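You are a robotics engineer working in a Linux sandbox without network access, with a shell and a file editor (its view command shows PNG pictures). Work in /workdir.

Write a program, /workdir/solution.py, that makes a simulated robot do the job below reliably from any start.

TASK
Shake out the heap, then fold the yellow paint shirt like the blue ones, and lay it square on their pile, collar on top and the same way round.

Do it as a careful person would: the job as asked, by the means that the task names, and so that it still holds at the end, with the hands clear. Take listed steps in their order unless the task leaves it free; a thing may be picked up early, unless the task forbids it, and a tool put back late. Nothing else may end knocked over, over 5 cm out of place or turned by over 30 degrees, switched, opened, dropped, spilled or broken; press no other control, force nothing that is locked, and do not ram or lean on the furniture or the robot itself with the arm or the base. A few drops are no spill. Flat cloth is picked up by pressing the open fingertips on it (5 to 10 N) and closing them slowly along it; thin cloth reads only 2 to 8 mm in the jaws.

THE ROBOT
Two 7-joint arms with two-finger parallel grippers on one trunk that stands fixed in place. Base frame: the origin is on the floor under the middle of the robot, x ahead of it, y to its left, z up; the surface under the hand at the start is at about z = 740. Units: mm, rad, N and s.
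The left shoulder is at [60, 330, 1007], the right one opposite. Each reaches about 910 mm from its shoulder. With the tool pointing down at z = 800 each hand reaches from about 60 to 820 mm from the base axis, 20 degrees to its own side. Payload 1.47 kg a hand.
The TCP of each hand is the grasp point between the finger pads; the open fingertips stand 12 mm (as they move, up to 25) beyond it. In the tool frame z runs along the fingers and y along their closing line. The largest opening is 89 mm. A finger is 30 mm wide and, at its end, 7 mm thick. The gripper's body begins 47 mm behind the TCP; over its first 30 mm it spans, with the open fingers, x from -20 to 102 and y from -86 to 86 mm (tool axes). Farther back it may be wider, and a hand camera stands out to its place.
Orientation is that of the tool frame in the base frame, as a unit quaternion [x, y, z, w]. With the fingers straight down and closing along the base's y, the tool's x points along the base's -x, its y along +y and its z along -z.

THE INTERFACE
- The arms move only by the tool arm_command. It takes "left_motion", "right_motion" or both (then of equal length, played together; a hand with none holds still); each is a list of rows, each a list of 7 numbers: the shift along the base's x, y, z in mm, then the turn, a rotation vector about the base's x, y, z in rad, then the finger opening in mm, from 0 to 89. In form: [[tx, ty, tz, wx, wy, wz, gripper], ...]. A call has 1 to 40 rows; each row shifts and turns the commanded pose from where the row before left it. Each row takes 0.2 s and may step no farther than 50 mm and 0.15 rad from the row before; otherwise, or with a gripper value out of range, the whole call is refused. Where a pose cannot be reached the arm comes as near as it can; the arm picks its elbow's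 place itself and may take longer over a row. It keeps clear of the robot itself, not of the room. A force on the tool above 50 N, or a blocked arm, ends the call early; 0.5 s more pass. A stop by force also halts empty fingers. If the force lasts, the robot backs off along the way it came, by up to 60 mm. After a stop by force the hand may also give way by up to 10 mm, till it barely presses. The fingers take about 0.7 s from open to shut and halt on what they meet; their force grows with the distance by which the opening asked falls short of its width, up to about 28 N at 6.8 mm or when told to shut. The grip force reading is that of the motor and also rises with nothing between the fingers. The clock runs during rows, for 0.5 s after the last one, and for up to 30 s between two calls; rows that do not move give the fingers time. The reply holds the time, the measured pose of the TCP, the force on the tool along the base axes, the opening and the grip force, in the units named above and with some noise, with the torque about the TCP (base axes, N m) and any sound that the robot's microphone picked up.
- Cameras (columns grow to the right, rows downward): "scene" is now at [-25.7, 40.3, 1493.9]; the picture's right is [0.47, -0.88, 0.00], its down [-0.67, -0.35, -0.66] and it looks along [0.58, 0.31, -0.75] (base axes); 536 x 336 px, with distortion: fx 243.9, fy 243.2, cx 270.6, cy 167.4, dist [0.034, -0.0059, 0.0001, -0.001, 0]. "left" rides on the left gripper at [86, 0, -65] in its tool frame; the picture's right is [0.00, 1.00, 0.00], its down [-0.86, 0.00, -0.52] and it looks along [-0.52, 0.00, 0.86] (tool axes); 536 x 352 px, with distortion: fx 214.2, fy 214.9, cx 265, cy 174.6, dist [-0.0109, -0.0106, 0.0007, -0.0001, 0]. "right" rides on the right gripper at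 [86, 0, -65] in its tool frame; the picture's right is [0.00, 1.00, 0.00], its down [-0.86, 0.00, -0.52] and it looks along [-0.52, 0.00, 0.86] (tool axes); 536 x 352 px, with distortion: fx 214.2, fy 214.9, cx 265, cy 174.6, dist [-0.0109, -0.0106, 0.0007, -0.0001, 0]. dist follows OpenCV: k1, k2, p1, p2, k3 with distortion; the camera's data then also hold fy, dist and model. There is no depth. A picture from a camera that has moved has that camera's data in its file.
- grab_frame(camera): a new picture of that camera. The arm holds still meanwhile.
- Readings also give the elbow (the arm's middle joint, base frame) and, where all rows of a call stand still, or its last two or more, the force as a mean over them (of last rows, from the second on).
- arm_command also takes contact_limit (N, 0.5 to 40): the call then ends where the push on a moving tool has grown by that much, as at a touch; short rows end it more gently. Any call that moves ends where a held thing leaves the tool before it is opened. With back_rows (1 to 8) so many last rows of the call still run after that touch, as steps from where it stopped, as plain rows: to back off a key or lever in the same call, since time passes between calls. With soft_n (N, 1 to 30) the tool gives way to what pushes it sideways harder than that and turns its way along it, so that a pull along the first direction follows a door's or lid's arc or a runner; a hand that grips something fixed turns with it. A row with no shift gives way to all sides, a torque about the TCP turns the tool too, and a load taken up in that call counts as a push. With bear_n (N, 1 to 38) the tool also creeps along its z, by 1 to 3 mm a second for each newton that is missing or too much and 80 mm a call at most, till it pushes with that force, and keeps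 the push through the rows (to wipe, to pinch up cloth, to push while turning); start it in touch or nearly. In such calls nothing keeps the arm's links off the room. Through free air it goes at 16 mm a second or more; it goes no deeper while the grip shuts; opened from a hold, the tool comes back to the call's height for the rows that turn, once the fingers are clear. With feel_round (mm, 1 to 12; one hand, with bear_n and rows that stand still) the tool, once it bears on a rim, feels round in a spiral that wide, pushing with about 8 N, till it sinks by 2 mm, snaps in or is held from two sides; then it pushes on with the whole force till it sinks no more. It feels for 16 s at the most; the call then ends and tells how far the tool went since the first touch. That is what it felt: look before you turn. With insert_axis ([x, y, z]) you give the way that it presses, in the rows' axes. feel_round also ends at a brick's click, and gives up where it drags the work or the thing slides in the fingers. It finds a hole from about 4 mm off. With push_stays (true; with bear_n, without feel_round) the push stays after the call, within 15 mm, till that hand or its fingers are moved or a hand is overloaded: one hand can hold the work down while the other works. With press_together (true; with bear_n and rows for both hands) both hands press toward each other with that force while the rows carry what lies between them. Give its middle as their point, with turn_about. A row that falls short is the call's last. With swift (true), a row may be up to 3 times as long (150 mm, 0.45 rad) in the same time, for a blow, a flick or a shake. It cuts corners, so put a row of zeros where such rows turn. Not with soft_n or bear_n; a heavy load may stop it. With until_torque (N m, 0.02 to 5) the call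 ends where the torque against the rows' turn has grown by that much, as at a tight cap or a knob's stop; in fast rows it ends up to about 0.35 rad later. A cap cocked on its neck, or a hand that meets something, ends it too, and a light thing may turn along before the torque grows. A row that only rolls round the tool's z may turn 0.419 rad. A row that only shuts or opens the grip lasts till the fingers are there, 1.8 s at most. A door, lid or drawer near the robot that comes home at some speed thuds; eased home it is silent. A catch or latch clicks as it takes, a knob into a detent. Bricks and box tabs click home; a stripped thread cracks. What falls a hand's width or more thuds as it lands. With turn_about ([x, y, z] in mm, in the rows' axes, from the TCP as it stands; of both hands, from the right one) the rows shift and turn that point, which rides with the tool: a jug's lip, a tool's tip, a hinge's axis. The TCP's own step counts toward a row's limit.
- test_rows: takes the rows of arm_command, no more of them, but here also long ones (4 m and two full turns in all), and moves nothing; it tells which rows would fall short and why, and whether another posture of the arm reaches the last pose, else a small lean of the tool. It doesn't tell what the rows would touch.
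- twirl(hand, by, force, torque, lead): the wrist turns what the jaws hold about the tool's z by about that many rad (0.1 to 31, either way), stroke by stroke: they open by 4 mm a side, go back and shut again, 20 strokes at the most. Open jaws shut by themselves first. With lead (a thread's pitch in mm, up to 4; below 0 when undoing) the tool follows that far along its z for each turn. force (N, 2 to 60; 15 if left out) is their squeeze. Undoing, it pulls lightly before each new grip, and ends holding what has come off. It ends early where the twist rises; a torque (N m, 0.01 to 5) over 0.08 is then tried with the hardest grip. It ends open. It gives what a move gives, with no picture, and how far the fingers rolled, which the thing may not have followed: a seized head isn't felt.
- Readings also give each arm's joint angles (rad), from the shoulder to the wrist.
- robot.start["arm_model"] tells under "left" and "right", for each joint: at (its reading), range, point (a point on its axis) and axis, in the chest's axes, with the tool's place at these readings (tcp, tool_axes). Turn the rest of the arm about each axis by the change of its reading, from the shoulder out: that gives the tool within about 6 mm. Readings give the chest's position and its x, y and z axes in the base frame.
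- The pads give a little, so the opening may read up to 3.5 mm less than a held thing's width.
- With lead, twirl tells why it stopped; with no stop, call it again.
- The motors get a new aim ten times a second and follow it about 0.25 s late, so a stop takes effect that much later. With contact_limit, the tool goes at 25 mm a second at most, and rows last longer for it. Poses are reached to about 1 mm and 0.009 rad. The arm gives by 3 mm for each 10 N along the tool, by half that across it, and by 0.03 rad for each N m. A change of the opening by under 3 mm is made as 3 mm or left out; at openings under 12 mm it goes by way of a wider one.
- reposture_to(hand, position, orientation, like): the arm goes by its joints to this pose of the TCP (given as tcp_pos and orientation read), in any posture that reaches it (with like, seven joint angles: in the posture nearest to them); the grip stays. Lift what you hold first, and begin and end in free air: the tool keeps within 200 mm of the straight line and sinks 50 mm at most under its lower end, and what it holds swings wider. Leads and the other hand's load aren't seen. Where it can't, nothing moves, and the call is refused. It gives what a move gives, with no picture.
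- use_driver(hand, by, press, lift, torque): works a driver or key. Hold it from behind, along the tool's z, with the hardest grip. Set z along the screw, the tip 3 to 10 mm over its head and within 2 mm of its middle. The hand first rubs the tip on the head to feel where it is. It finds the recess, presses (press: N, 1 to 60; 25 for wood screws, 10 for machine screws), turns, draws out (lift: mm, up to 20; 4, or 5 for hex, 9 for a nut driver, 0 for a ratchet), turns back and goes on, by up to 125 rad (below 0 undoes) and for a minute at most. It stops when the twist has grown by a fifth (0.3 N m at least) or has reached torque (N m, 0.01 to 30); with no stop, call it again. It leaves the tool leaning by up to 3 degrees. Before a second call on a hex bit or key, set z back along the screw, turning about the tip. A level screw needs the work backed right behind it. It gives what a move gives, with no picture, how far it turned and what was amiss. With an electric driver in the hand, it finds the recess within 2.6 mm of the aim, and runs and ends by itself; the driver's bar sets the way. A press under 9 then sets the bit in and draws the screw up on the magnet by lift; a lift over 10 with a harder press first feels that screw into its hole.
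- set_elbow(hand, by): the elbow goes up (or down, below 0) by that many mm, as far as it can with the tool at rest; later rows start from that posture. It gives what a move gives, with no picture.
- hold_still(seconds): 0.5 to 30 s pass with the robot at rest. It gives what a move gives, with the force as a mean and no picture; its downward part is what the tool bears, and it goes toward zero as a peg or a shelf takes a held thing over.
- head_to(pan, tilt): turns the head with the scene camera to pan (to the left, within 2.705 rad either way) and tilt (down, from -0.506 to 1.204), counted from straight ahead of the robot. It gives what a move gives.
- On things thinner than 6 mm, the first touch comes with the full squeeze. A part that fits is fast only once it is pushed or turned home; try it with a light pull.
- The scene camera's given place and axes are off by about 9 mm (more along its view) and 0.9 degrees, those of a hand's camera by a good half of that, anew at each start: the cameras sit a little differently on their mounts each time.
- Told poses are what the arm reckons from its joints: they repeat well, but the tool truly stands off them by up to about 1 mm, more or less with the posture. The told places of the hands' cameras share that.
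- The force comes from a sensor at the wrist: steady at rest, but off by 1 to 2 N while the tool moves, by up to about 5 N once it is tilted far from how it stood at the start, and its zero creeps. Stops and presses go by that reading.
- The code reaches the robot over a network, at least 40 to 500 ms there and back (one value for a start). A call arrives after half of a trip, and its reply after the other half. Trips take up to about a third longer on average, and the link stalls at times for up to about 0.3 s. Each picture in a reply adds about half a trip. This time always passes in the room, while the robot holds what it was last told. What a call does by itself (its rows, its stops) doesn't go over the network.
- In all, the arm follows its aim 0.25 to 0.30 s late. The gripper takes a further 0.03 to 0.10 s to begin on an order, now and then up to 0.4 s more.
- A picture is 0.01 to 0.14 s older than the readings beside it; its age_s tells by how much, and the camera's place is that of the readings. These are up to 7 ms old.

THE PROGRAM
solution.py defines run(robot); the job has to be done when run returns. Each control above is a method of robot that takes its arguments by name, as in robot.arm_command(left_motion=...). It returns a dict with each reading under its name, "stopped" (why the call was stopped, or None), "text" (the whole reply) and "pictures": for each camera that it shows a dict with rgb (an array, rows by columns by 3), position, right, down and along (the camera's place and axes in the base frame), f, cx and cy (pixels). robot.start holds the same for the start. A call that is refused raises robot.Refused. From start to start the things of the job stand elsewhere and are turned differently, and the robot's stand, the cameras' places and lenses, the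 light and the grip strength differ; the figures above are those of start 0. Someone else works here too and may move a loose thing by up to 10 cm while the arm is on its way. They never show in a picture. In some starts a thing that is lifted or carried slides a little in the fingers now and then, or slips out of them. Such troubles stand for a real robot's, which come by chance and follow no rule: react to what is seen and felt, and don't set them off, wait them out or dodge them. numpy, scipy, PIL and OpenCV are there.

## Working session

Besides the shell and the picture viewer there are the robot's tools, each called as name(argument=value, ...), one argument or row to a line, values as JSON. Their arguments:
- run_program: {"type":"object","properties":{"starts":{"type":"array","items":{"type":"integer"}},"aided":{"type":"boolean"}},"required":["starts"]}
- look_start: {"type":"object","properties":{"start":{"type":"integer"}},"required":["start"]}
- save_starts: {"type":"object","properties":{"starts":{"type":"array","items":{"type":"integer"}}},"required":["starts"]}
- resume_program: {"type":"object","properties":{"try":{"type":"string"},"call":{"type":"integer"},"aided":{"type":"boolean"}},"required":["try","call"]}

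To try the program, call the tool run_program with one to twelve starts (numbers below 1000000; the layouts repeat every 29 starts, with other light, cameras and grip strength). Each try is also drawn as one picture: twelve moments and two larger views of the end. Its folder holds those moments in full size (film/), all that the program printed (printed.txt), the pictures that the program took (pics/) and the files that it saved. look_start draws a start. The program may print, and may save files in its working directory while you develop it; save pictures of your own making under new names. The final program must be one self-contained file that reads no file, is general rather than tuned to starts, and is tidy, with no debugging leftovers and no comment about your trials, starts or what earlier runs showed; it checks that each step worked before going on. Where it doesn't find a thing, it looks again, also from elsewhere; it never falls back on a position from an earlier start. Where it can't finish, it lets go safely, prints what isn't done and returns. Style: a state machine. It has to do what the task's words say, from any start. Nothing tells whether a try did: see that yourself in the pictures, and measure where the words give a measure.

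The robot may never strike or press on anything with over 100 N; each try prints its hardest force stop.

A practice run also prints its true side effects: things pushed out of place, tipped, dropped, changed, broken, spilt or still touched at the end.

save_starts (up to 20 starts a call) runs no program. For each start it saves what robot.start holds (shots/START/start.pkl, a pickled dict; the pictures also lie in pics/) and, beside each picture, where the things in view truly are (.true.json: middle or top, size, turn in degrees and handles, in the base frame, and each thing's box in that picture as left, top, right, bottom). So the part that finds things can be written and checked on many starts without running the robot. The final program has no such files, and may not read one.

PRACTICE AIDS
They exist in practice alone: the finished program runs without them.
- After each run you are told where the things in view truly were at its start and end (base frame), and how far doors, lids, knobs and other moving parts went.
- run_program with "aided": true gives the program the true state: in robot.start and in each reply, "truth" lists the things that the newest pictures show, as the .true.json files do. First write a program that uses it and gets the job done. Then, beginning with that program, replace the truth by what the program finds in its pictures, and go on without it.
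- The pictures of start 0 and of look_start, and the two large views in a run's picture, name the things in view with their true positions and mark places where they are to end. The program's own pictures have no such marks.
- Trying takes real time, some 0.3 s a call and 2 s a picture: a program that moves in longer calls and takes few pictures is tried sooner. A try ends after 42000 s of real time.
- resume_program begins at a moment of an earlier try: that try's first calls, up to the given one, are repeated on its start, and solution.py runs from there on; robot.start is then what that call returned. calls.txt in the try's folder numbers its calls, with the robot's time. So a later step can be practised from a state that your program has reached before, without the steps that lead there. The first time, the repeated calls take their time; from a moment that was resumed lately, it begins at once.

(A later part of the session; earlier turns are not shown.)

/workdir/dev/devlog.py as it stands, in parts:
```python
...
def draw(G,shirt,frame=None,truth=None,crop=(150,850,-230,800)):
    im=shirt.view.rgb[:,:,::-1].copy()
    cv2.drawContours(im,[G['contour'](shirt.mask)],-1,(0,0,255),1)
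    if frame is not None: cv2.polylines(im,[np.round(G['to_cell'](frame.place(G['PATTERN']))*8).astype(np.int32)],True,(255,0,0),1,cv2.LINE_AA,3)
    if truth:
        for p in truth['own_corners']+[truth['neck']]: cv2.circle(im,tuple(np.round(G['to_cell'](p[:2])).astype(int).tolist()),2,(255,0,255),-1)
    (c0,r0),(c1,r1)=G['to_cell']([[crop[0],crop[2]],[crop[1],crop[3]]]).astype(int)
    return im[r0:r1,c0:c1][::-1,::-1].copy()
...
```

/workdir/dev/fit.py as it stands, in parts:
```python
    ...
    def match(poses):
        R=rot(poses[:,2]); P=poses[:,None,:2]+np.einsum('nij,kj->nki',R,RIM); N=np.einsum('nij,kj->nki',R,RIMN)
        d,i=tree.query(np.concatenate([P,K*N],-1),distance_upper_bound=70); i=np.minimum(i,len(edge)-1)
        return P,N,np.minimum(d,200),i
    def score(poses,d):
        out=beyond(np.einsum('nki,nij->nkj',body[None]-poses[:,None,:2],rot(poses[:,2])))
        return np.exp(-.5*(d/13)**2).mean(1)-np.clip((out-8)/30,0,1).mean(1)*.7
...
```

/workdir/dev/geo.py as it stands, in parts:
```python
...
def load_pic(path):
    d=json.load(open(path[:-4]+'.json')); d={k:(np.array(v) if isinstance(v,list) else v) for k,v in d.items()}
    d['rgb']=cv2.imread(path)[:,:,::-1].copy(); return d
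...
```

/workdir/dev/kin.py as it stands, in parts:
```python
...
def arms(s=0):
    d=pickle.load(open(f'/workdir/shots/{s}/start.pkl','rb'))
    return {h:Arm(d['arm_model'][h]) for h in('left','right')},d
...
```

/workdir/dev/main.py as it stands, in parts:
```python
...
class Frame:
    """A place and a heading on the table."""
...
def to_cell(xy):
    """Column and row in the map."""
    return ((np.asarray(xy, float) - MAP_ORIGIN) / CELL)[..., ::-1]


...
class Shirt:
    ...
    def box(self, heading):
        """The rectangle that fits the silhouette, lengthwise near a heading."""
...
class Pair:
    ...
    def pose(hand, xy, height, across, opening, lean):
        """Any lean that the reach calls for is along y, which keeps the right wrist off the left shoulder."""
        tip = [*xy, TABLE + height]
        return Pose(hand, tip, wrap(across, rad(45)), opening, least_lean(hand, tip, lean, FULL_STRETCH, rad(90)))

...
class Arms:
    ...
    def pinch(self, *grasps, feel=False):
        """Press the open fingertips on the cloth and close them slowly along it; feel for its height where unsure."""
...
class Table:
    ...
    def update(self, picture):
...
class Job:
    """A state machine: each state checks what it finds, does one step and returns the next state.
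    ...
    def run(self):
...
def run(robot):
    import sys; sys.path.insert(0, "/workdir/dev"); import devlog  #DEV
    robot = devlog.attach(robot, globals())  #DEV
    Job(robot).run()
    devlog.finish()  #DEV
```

View /workdir/dev/v.png

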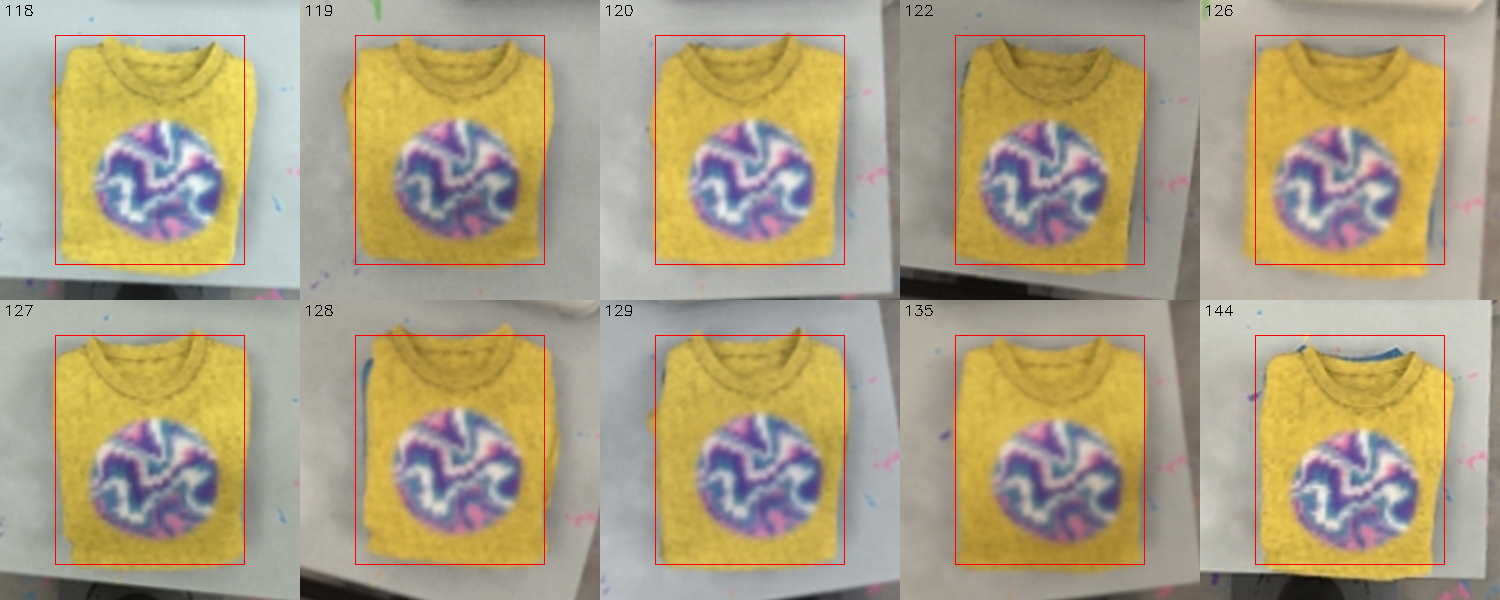

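```bash
cd /workdir && cat > dev/replay.py <<'EOF'
"""Replays the decisions of an unaided try on its recorded pictures. usage: RUN start [from to]"""
import sys,glob,pickle,importlib; sys.path[:0]=['/workdir/dev']
import numpy as np,cv2
from scipy.spatial.transform import Rotation as Rot
from geo import load_pic
import devlog
class End(Exception): pass
class Echo:
    class Refused(Exception): pass
    def __init__(s,st,pics):
        s.start=pickle.load(open(f'/workdir/shots/{st%29}/start.pkl','rb')); s.start['pictures']['left']=pics[0]; s.pics=pics; s.k=0
        s.r={k:v for k,v in s.start.items()}; s.r.update(stopped=None,text='',left_elbow=[0,0,1290],right_elbow=[0,0,1290])
    def arm_command(s,left_motion=None,right_motion=None,**kw):
        for h,m in (('left',left_motion),('right',right_motion)):
            if m is None: continue
            p=np.array(s.r[h+'_tcp_pos'],float); R=Rot.from_quat(s.r[h+'_orientation'])
            for row in m: p=p+row[:3]; R=Rot.from_rotvec(row[3:6])*R
            s.r[h+'_tcp_pos']=p.tolist(); s.r[h+'_orientation']=R.as_quat().tolist(); s.r[h+'_width']=max(4,m[-1][6])
        return dict(s.r)
    def grab_frame(s,camera):
        s.k+=1
        if s.k>=len(s.pics): raise End
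        return {'pictures':{camera:s.pics[s.k]}}
def replay(run,st,mod='exp9'):
    S=importlib.import_module(mod)
    pics=[load_pic(f) for f in sorted(glob.glob(f'/workdir/runs/{run}_start{st}/pics/*left.png'))]
    E=Echo(st,pics); J=S.Job(E); log=[]
    def note(*a,shirt=None,frame=None,scene=False):
        if not log or log[-1]['k']!=E.k: log.append(dict(k=E.k,notes=[],states=[],grasps=[]))
        e=log[-1]
        if shirt is not None: e.update(shirt=shirt,frame=frame,pic=J.picture,lays=[l.__name__ for l in J.lays])
        if len(a)==1 and ' ' not in a[0]:
            if a[0]!='assess': e['states'].append(a[0])
        elif a[0]!='span': e['notes'].append(a)
    S.note=note; S.print=lambda *a:None; pinch=J.arms.pinch
    def p2(*g,**k): log[-1]['grasps']=[(x.pose.hand,x.pose.tip[:2]+x.sweep*23) for x in g]; return pinch(*g,**k)
    J.arms.pinch=p2
    try: J.run()
    except End: pass
    return S,J,log
def tile(S,e,sc=.62):
    sh=e['shirt']; rgb=sh.view.rgb; sh.view.rgb=rgb.copy()
    for h,xy in e['grasps']: cv2.circle(sh.view.rgb,tuple(np.round(S.to_cell(xy)).astype(int).tolist()),6,(255,0,0) if h=='left' else (0,160,0),-1)
    im=devlog.draw(vars(S),sh,e['frame'],None,crop=(180,780,120,850)); sh.view.rgb=rgb
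    im=cv2.resize(im,None,fx=sc,fy=sc,interpolation=cv2.INTER_AREA)
    t=[n[0] for n in e['notes'] if n[0].startswith('score')]
    cv2.putText(im,f"{e['k']} {' '.join(x.replace('lay_by_','') for x in e['states'][:1])} {t[0][6:10] if t else ''} {sh.area/1000:.0f}k",(3,12),0,.42,(0,0,0),1,cv2.LINE_AA); return im
def montage(ims,n):
    ims=ims+[ims[0]*0]*(-len(ims)%n); cv2.imwrite('/workdir/dev/v.png',np.vstack([np.hstack(ims[i:i+n]) for i in range(0,len(ims),n)]))
if __name__=='__main__':
    S,J,log=replay(sys.argv[1],int(sys.argv[2]),{'016':'exp9'}.get(sys.argv[1],'main'))
    a,b=(map(int,sys.argv[3:5]) if len(sys.argv)>3 else (0,99))
    ab=dict(shake_out='O',shake='',lay_by_ends='e',lay_by_side='s',fold_far_side='F',fold_in_half='',stack='H',inspect='P',start_over='!',pick_up='u',give_up='X')
    print(sys.argv[2],''.join(ab.get(x,'?') for e in log for x in e['states']))
    montage([tile(S,e) for e in log if 'shirt' in e and a<=e['k']<=b],7)
EOF
cd dev; for s in 120 127 144 135 130 116; do python replay.py 016 $s; done
```

```text
120 ?OessFH??P!OueeOOeeOeeOessssssOeeOesssFH??P
127 ?OesssFH??P!OueeOOeeeOeeOeeOeeOeessFH??P
144 ?OessssFH??P!OueeOeeeOOeeOeeOessFH??P
135 ?OessssFH??P!OuOOesFH??P
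130 ?OeessessFH??P!OueeOeeOessesseeOOeeOeeOeesX
116 ?OeeOOeeOeeeOessssssOeeOeessssssOeeX
```

View /workdir/dev/v.png

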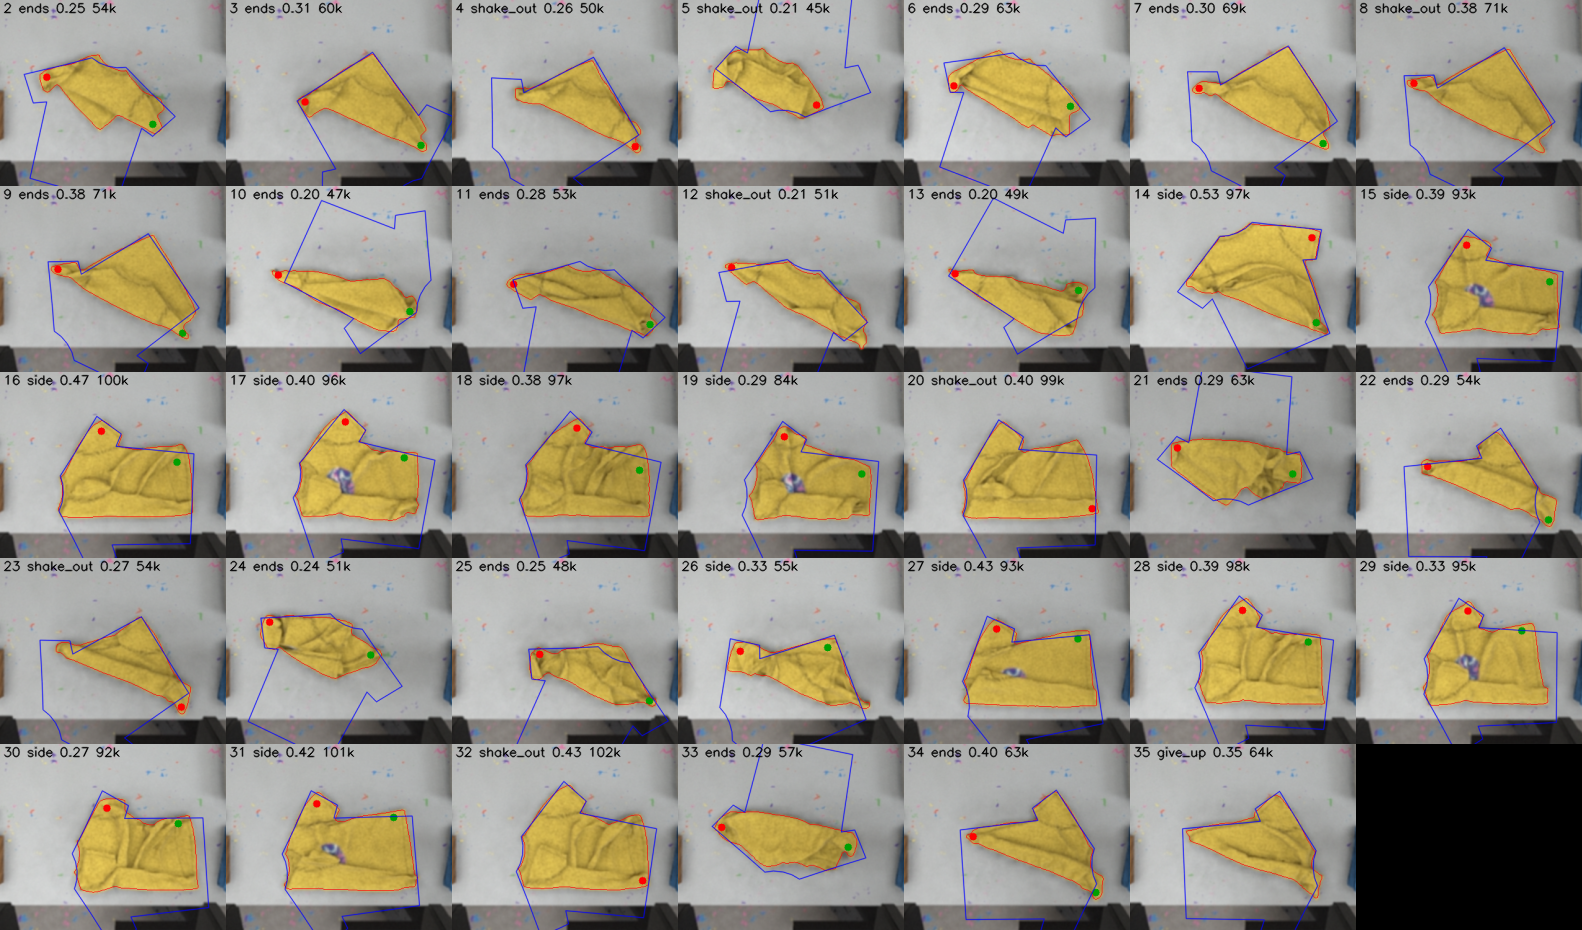

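```bash
cd /workdir/dev && python replay.py 016 130 && cp v.png v1.png && python replay.py 016 120 && cp v.png v2.png
```

```text
130 ?OeessessFH??P!OueeOeeOessesseeOOeeOeeOeesX
120 ?OessFH??P!OueeOOeeOeeOessssssOeeOesssFH??P
```

View /workdir/dev/v1.png

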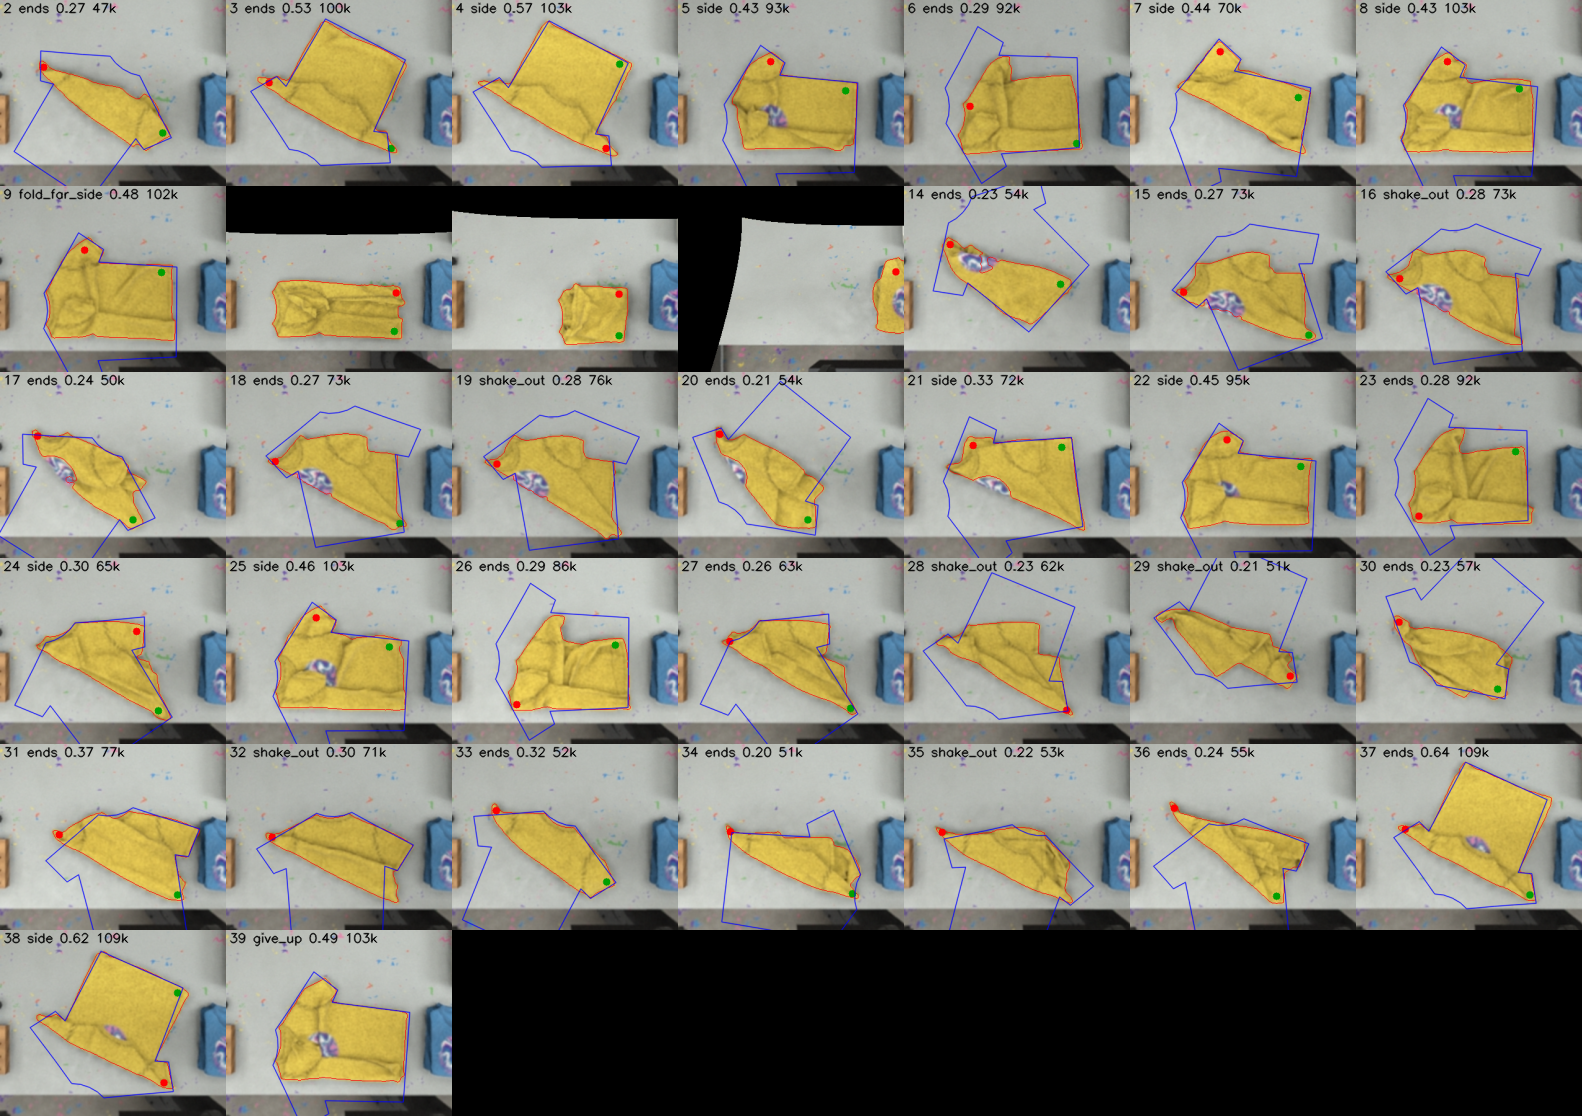

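View /workdir/dev/v2.png

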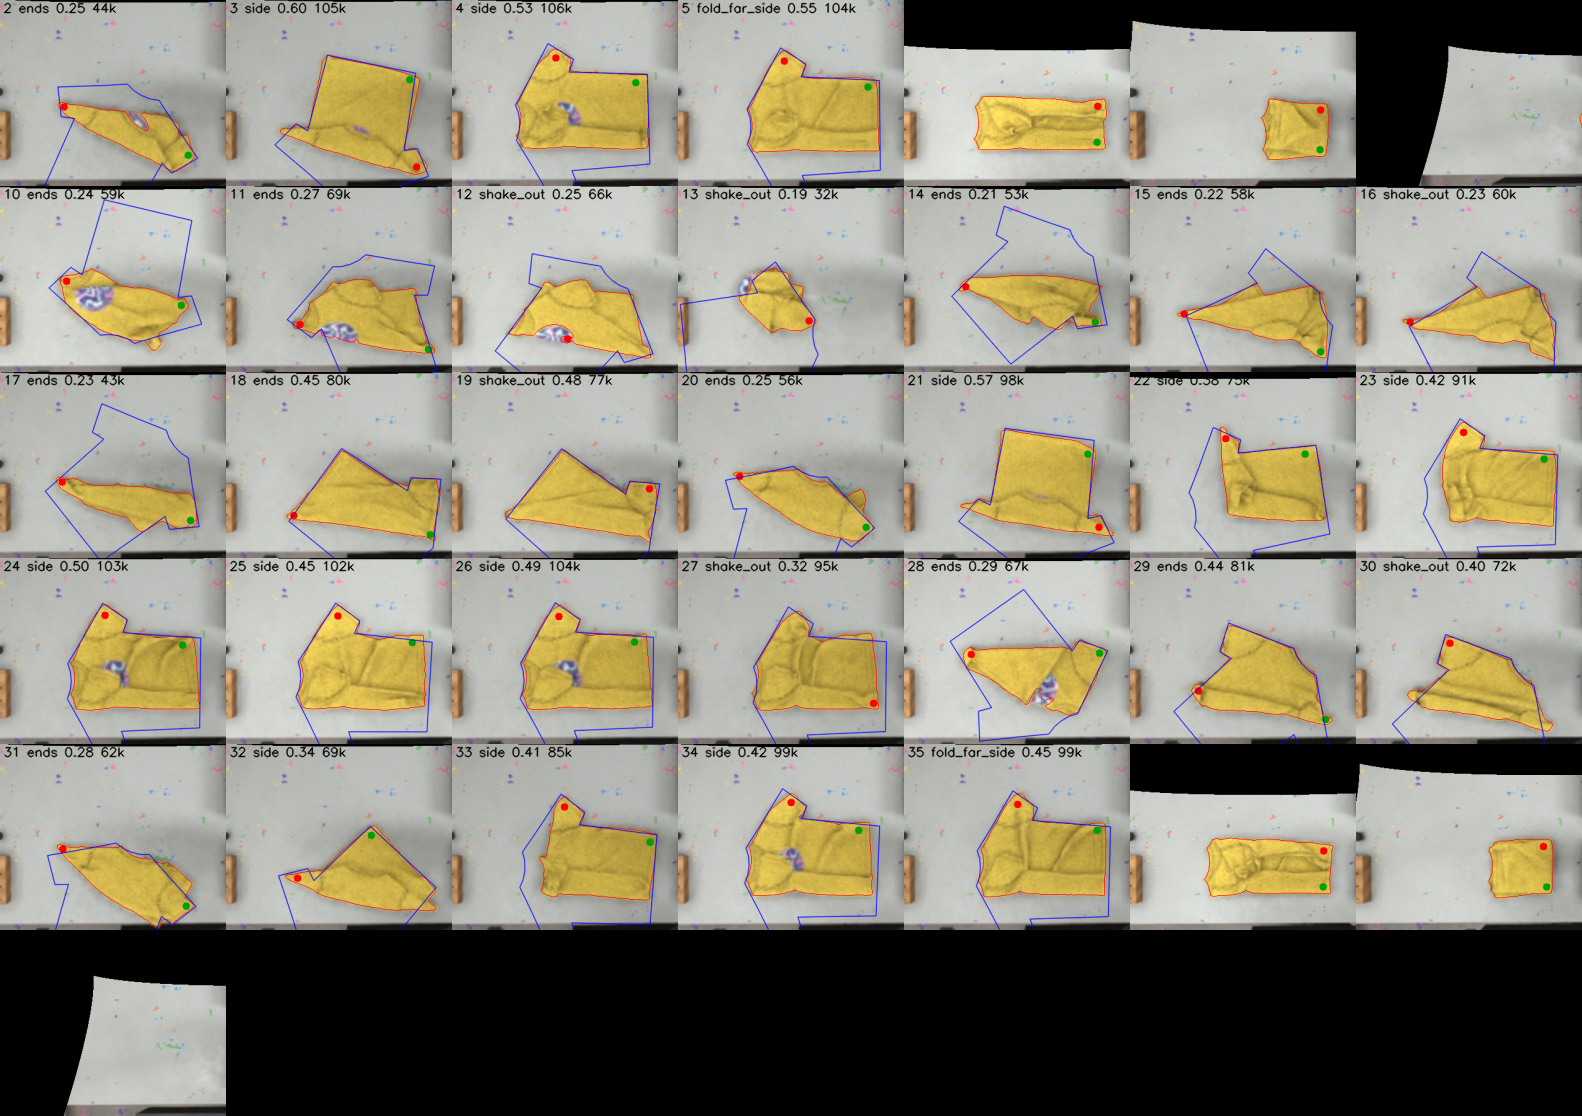

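```bash
cd /workdir/dev && cat > rejv.py <<'EOF'
"""Strip, parcel and pile pictures of every attempt in unaided tries."""
from replay import *
def rect(S,sh,F,U,V0,V1,sc=.62,box=False):
    Uu,Vv=np.meshgrid(np.arange(-U,U,1/sc),np.arange(V1,V0,-1/sc)); c=S.to_cell(F.origin+Uu[...,None]*F.u+Vv[...,None]*F.v).astype(np.float32)
    im=cv2.remap(sh.view.rgb[:,:,::-1].copy(),c[...,0],c[...,1],cv2.INTER_CUBIC)
    P=lambda a,b:(int((a+U)*sc),int((V1-b)*sc))
    if box: cv2.rectangle(im,P(-94.5,114.5),P(94.5,-114.5),(0,0,255),1)
    return im
cols=[]
for a in sys.argv[2:]:
    st,*which=map(int,a.split(':')); S,J,log=replay(sys.argv[1],st,{'016':'exp9'}.get(sys.argv[1],'main')); n=0
    for i,e in enumerate(log):
        if e['notes'] and e['notes'][-1][0].startswith('stacked'):
            n+=1
            if which and n not in which: continue
            s,p=log[i-2],log[i-1]; pn=p['notes'][-1]; pile=S.Frame(pn[4],np.radians(float(pn[5])))
            print(st,n,s['notes'][-1][0],'|',pn[0],pn[2],'pile',pn[4],pn[5],'|',*e['notes'][-1][:4])
            im=np.vstack([rect(S,s['shirt'],s['shirt'].box(1.53).frame,140,-20,450),rect(S,p['shirt'],p['shirt'].box(1.53).frame,140,-20,250),rect(S,e['shirt'],pile,140,-150,150,box=True)])
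            cv2.putText(im,f'{st}:{n}',(3,12),0,.42,(0,0,0),1,cv2.LINE_AA); cols.append(im)
montage(cols,min(9,len(cols)))
EOF
python rejv.py 016 120:1 127:1 130:1 135:1 144:1 144:2 126 128 122 | sed 's/fill 0\.[0-9]*//g' | cut -c1-200
```

```text
120 1 strip 164 x 420 bulge 5  | parcel 176 x 214 bulge 13  90 pile [374.  22.] -2 | stacked 190 x 228 bulge 13  edges [-10.  -1.  11.   1.] askew 1 blue 0 ink 6256
127 1 strip 166 x 424 bulge 12 fill 1.00 | parcel 181 x 225 bulge 5  93 pile [451.   6.] 6 | stacked 186 x 250 bulge 6  edges [  1. -12.   7.   8.] askew 2 blue 0 ink 6324
130 1 strip 170 x 421 bulge 10  | parcel 182 x 220 bulge 8  90 pile [425. 120.] -2 | stacked 198 x 240 bulge 11  edges [-6. -8. 20.  8.] askew 4 blue 0 ink 6112
135 1 strip 170 x 423 bulge 9 fill 1.00 | parcel 178 x 208 bulge 3  90 pile [465. -39.] -7 | stacked 184 x 223 bulge 5  edges [  4. -13.   9. -19.] askew 2 blue 0 ink 6064
144 1 strip 169 x 427 bulge 7  | parcel 179 x 218 bulge 5  92 pile [382. -82.] 0 | stacked 191 x 242 bulge 9  edges [  6. -12.  20.   5.] askew 6 blue 0 ink 6240
144 2 strip 164 x 431 bulge 8  | parcel 170 x 216 bulge 2  90 pile [382. -82.] 0 | stacked 176 x 229 bulge 8  edges [  6. -11.   8. -11.] askew 3 blue 0 ink 6032
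126 1 strip 170 x 424 bulge 13  | parcel 175 x 213 bulge 3  86 pile [380.  18.] 0 | stacked 186 x 227 bulge 6  edges [-6. -8.  2. -7.] askew 3 blue 0 ink 6380
128 1 strip 171 x 432 bulge 8  | parcel 176 x 222 bulge 2  90 pile [370.  33.] 17 | stacked 185 x 238 bulge 5  edges [ 5. -5.  9.  4.] askew 3 blue 0 ink 6632
122 1 strip 164 x 425 bulge 8  | parcel 171 x 212 bulge 3  86 pile [348. -71.] 6 | stacked 172 x 223 bulge 6  edges [ 6. -9.  4. -8.] askew 3 blue 0 ink 6348
```

View /workdir/dev/v.png

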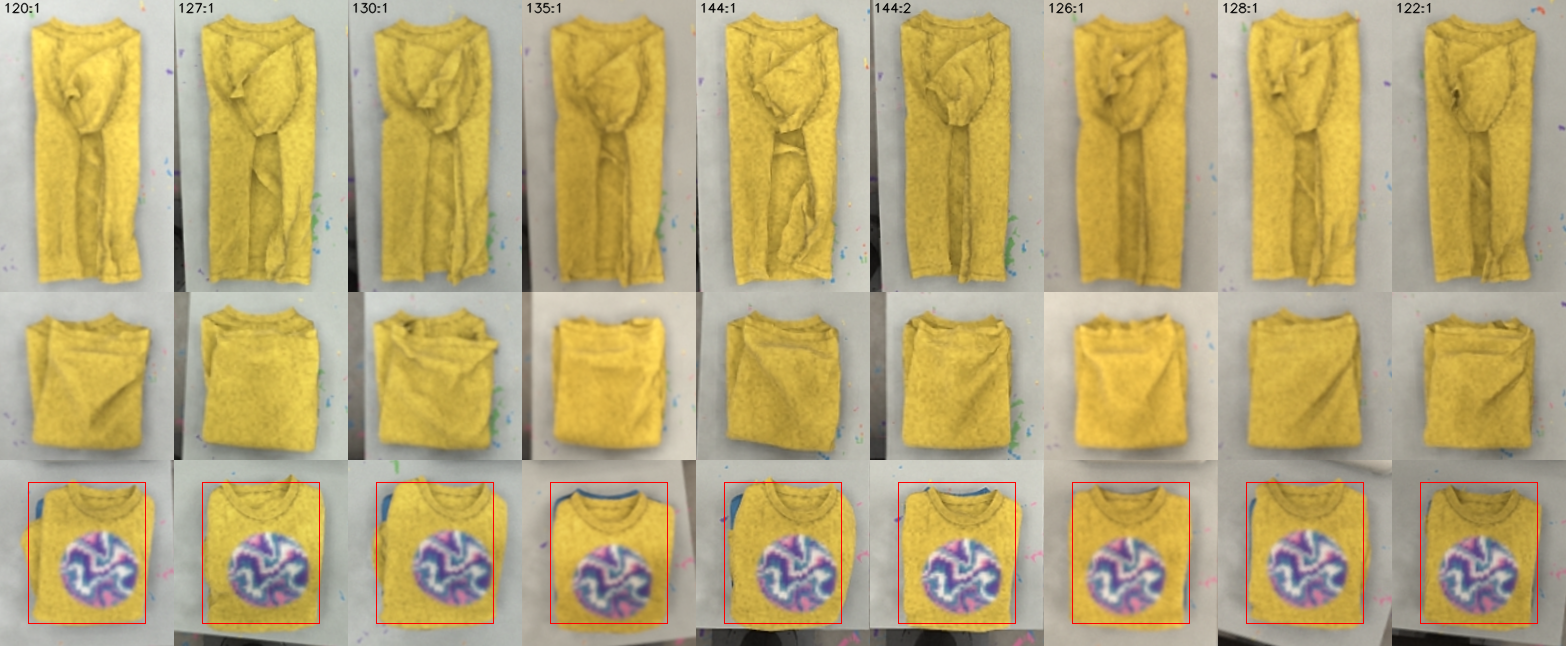

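```bash
cd /workdir/dev && cat pleat.py; cat > pl2.py <<'EOF'
import sys,glob,re,pickle; import numpy as np
for d in sorted(sum([glob.glob(f'/workdir/runs/{r}_start*') for r in sys.argv[1:]],[])):
    L=open(d+'/detail.txt').read().split('\n'); o=[]; side=False; span=0
    for l in L:
        if l.startswith('##  lay_by_side'): side=True
        m=re.match(r'##  span ([\d.]+)',l)
        if m: span=float(m.group(1))
        m=re.match(r'## <(\d+)> score (\S+) area (\d+) print (\d+)',l)
        if m:
            if side:
                t=pickle.load(open(d+f'/truth_{int(m.group(1)):02d}.pkl','rb')); c=np.array(t['own_corners'])[:,:2]
                h=int(np.argmax(c[:2,0])); s=3-h
                o.append('%s%.0f/%.0f'%('u' if int(m.group(4))>400 else 'D',span,np.linalg.norm(c[h]-c[s])))
            side=False
    if o: print(d.split('/')[-1][4:],' '.join(o))
EOF
python pl2.py 009 010 011
```

```text
import sys,re,glob,numpy as np
R=[]
for d in sys.argv[1:]:
    T=open(d+'/detail.txt').read(); s=d.split('/')[-1].replace('_start',':'); prev=None
    for m in re.finditer(r'##  (lay_by_side|lay_by_ends|smooth|shake)\n(.*?)## <(\d+)> score (\S+) area (\d+) print (\d+)',T,re.S):
        b=m.group(2)
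        if 'interrupted' in b: prev=None; continue
        owns=re.findall(r'own (\[\[.*?\]\]) neck (\[.*?\])',b); own,neck=np.array(eval(owns[-1][0])),np.array(eval(owns[-1][1])); hem=own[:2]
        far=hem[np.argmax(hem[:,0])]; near=hem[np.argmin(hem[:,0])]; a=(far-near)[:2]/np.linalg.norm((far-near)[:2]); Ln=neck[1]-(near[1]+(far[1]-near[1])*0.25)
        if m.group(1)=='lay_by_side':
            span=float(re.search(r'span ([\d.]+)',b).group(1)); hu=re.findall(r'hold_up.*\n +l (\[.*?\]).* w (\S+).*\n +r (\[.*?\]).* w (\S+).*\n +own (\[\[.*?\]\]) neck (\[.*?\])',b)[-1]
            l,r,o,nk=np.array(eval(hu[0]))-[0,0,24],np.array(eval(hu[2]))-[0,0,24],np.array(eval(hu[4])),np.array(eval(hu[5]))
            dl=np.linalg.norm(o[2:]-l,axis=1).min(); dr=np.linalg.norm(o[:2]-r,axis=1).min(); e=(l-r)[:2]/np.linalg.norm((l-r)[:2]); lowS=o[2:][np.argmin(o[2:,2])]; lowH=o[:2][np.argmin(o[:2,2])]
            R.append((Ln,span,dl,dr,(nk-l)[:2]@e,(lowS-l)[:2]@e,(lowH-r)[:2]@e,float(hu[1]),prev or 0,int(m.group(6))>400,s+':'+m.group(3)))
        prev=Ln if m.group(1)=='lay_by_side' else 0
R.sort(); print('len span dL dR neck lowS lowH wL prev up')
for r in R[::2]: print(' '.join('%4.0f'%x for x in r[:10]),r[10])
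A=np.array([r[:10] for r in R],float); A=A[A[:,0]>330]; print(len(A),np.corrcoef(A.T)[0].round(2))
start34 D283/54
start39 u340/282 D330/319
start41 u346/345 D339/306
start45 u336/307 D324/255 u322/300 D299/268 u328/287
start48 u320/304 D321/318
start57 u340/321 D324/334
start30 D349/329
start50 u349/326 D328/334
start54 u318/325 D325/305
start56 D315/281 D309/331 u349/246 D302/311
start63 D325/337 u328/323 D333/313
start67 u341/202 D318/279 u307/258 D345/329
start74 u316/295 D308/316
start80 u341/326 D336/315
start81 D320/279 u328/301 D333/292
start82 u325/287 D341/306 u341/278 D338/312
start101 D341/252 u319/273 D335/293 u326/251 D334/299 u336/229
start102 u349/323 D340/262 u323/257
start104 u325/292 D328/274
start105 u335/283 D303/281 u334/269 D301/296
start107 u349/295 D328/331
start110 u341/327 D338/332
start111 u330/198 D303/320 u335/295 D330/331
start113 u350/270 D321/299 D307/274
start88 u347/252 D313/287
start94 u326/279 D284/292
start95 u350/253 D320/229 D335/329 D335/323
start96 u333/294 D314/318
```

```bash
cd /workdir/dev && cat > big.py <<'EOF'
from replay import *
ims=[]
for a in sys.argv[2:]:
    st,*ks=map(int,a.split(':')); S,J,log=replay(sys.argv[1],st,{'016':'exp9'}.get(sys.argv[1],'main'))
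    for e in log:
        if e['k'] in ks and 'shirt' in e:
            sh=e['shirt']; im=sh.view.rgb[:,:,::-1].copy()
            for h,xy in e['grasps']: cv2.circle(im,tuple(np.round(S.to_cell(xy)).astype(int).tolist()),2,(0,0,255),-1)
            c0,r0=S.to_cell(sh.edge.mean(0)+[-190,-250]).astype(int); im=im[r0:r0+215,c0:c0+250][::-1,::-1]
            im=cv2.resize(im,None,fx=1.25,fy=1.25,interpolation=cv2.INTER_CUBIC); im=np.clip((im.astype(float)-im.mean((0,1)))*1.6+im.mean((0,1)),0,255).astype(np.uint8)
            cv2.putText(im,f"{st}:{e['k']}",(3,12),0,.42,(0,0,0),1,cv2.LINE_AA); ims.append(im)
montage(ims,5)
EOF
python big.py 016 116:15:16:17:18:19 120:23:24:25:26:27 130:5:6:22:23:26
```

```text
(no output)
```

View /workdir/dev/v.png

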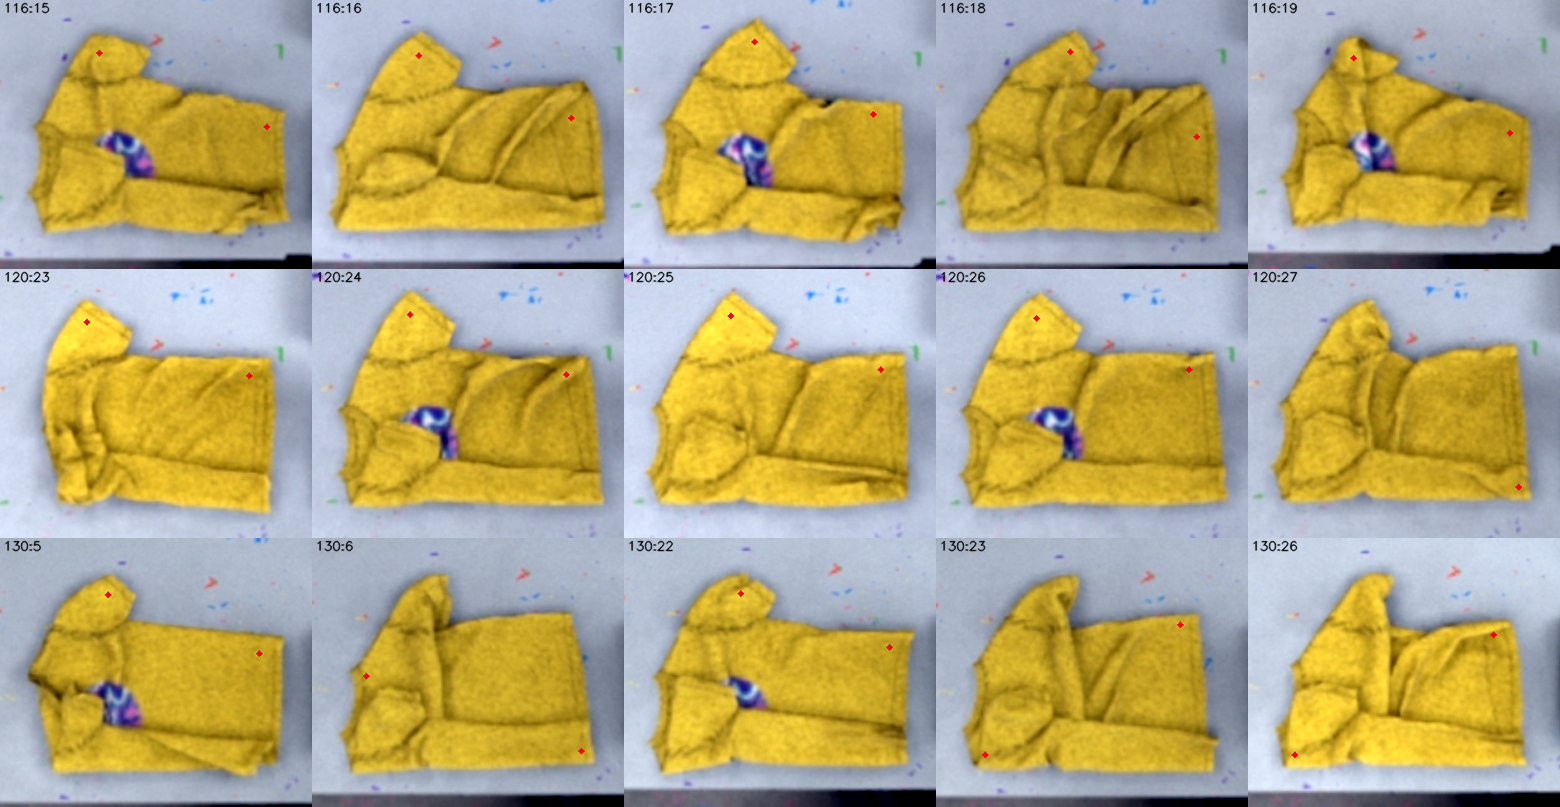

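```bash
cd /workdir/dev && python pleat.py ../runs/009_* ../runs/010_* ../runs/011_* | sed -n '1p;$p' ; sed -n '/def smooth/,/return self/p' exp7.py; python - <<'EOF'
import glob,re,pickle,numpy as np,cv2
ims=[]
for d in sorted(glob.glob('/workdir/runs/010_start*')):
    T=open(d+'/detail.txt').read()
    for m in re.finditer(r'## <(\d+)> score[^\n]*\n##  smooth',T):
        k=int(m.group(1)); o=[]
        try:
            for j in (k,k+1):
                c=np.array(pickle.load(open(d+f'/truth_{j:02d}.pkl','rb'))['own_corners'])[:,:2]; h=int(np.argmax(c[:2,0])); o.append(round(np.linalg.norm(c[h]-c[3-h])))
        except FileNotFoundError: continue
        print(d[-2:],k,o,end='; ')
        ims.append(np.vstack([cv2.imread(d+f'/top_{j:02d}.png')[70:320,40:340] for j in (k,k+1)]))
ims=ims[:10]; ims+=[ims[0]*0]*(-len(ims)%5)
cv2.imwrite('v.png',np.vstack([np.hstack(ims[i:i+5]) for i in range(0,len(ims),5)]))
EOF
```

```text
len span dL dR neck lowS lowH wL prev up
69 [ 1.   -0.05  0.13 -0.16  0.66  0.41 -0.08  0.    0.47 -0.32]
    def smooth(self):
        """Draw the collar and the hem apart, to open a pleat across the chest."""
        self.lays.append(self.smooth)
        self.arms.pinch(*self.grasps)
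        left, right = (self.arms.pose[hand].shifted(z=12) for hand in HANDS)
        self.arms.move((left, right, 20), (left, right, 20))
        self.arms.move((left.shifted(*110 * unit(LAID_HEADING)), 6), contact_limit=2)
        return self.assessTraceback (most recent call last):
  File "<stdin>", line 13, in <module>
IndexError: list index out of range
```

View /workdir/dev/v.png

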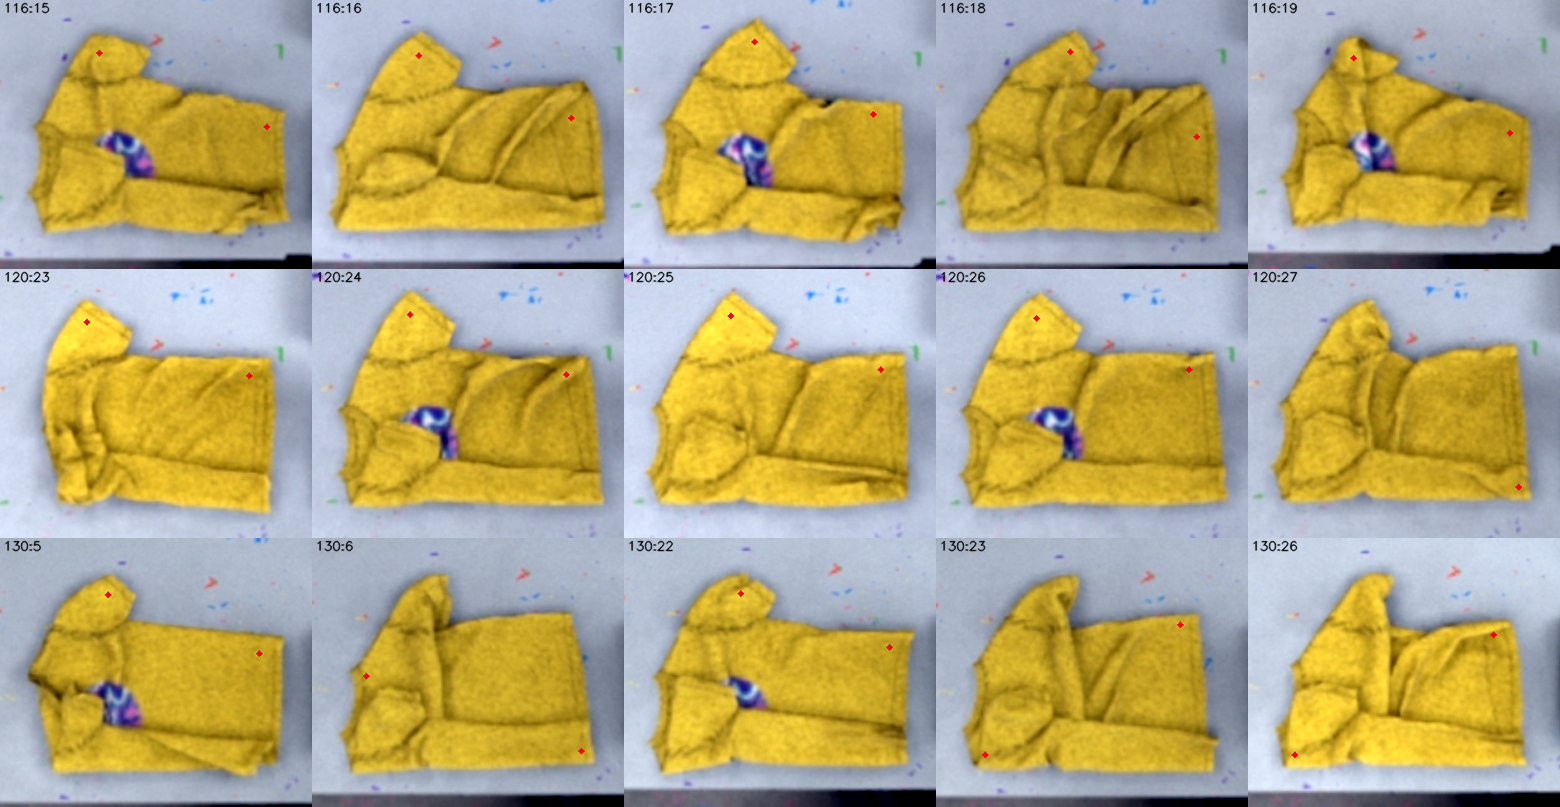

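```bash
cd /workdir/dev && grep -n -B3 "##  smooth" ../runs/010_start*/detail.txt | grep "##" | cut -c13-130 | head -24; grep -n "self.grasps" exp7.py | head; python - <<'EOF'
import glob,re,pickle,numpy as np,cv2
ims=[]
for d in sorted(glob.glob('/workdir/runs/010_start*')):
    T=open(d+'/detail.txt').read()
    for m in re.finditer(r'##  smooth',T):
        k=int(re.findall(r'## <(\d+)>',T[:m.start()])[-1]); o=[]
        try:
            for j in (k,k+1):
                c=np.array(pickle.load(open(d+f'/truth_{j:02d}.pkl','rb'))['own_corners'])[:,:2]; h=int(np.argmax(c[:2,0])); o.append(round(np.linalg.norm(c[h]-c[3-h])))
        except FileNotFoundError: continue
        print(d[-2:],k,o,end='; ')
        ims.append(np.vstack([cv2.imread(d+f'/top_{j:02d}.png')[70:320,40:340] for j in (k,k+1)]))
ims=ims[:10]; ims+=[ims[0]*0]*(-len(ims)%5)
cv2.imwrite('v.png',np.vstack([np.hstack(ims[i:i+5]) for i in range(0,len(ims),5)]))
EOF
```

```text
start30/detail.txt-194-##  shares [0.16 0.57 1.   1.  ] near [ 66.  72.  81.  98. 107.]
start30/detail.txt-195-## <8> score 0.41 area 93740 print 0 heading 79
start30/detail.txt-196-##  length 356
start30/detail.txt:197:##  smooth
start54/detail.txt-89-##  shares [1. 1. 1. 0.] near [119. 105.  91.  79. -61.]
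start54/detail.txt-90-## <3> score 0.46 area 94828 print 1960 heading 93
start54/detail.txt-91-##  length 344
start54/detail.txt:92:##  smooth
start67/detail.txt-89-##  shares [0.   0.52 0.79 0.95] near [52. 65. 73. 77. 86.]
start67/detail.txt-90-## <3> score 0.33 area 86232 print 3092 heading 83
start67/detail.txt-91-##  length 362
start67/detail.txt:92:##  smooth
start67/detail.txt-146-##  shares [0.   0.7  0.92 0.95] near [-7. 85. 67. 55. 54.]
start67/detail.txt-147-## <5> score 0.35 area 87248 print 0 heading 96
start67/detail.txt-148-##  length 366
start67/detail.txt:149:##  smooth
start67/detail.txt-237-##  shares [1. 1. 1. 1.] near [82. 82. 72. 58. 55.]
start67/detail.txt-238-## <8> score 0.49 area 97024 print 0 heading 94
start67/detail.txt-239-##  length 401
start67/detail.txt:240:##  smooth
start74/detail.txt-89-##  shares [1.   1.   0.79 0.26] near [80. 87. 87. 87. 58.]
start74/detail.txt-90-## <3> score 0.43 area 95104 print 2204 heading 87
start74/detail.txt-91-##  length 368
start74/detail.txt:92:##  smooth
517:        self.half, self.grasps = half, []
526:            self.grasps.append(Grasp(pose, inward))
715:        self.table = self.picture = self.shirt = self.frame = self.grasps = self.resume = None
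793:        self.grasps = last == self.lay_by_side and face_down and self.choose_collar_and_hem()
794:        if self.grasps:
796:        self.grasps = score > (0.2 if laid_by_side else 0.26) and shirt.area > 54000 and self.choose_side()
797:        if self.grasps:
800:        self.grasps = not no_gain and self.choose_ends()
801:        if self.grasps:
930:        self.arms.pinch(*self.grasps)
30 8 [329, 341]; 54 3 [325, 321]; 67 3 [202, 270]; 67 5 [279, 301]; 67 8 [329, 341]; 74 3 [295, 293]; 80 3 [326, 316]; 81 5 [301, 327]; 82 3 [287, 280]; 82 6 [278, 287]; 
```

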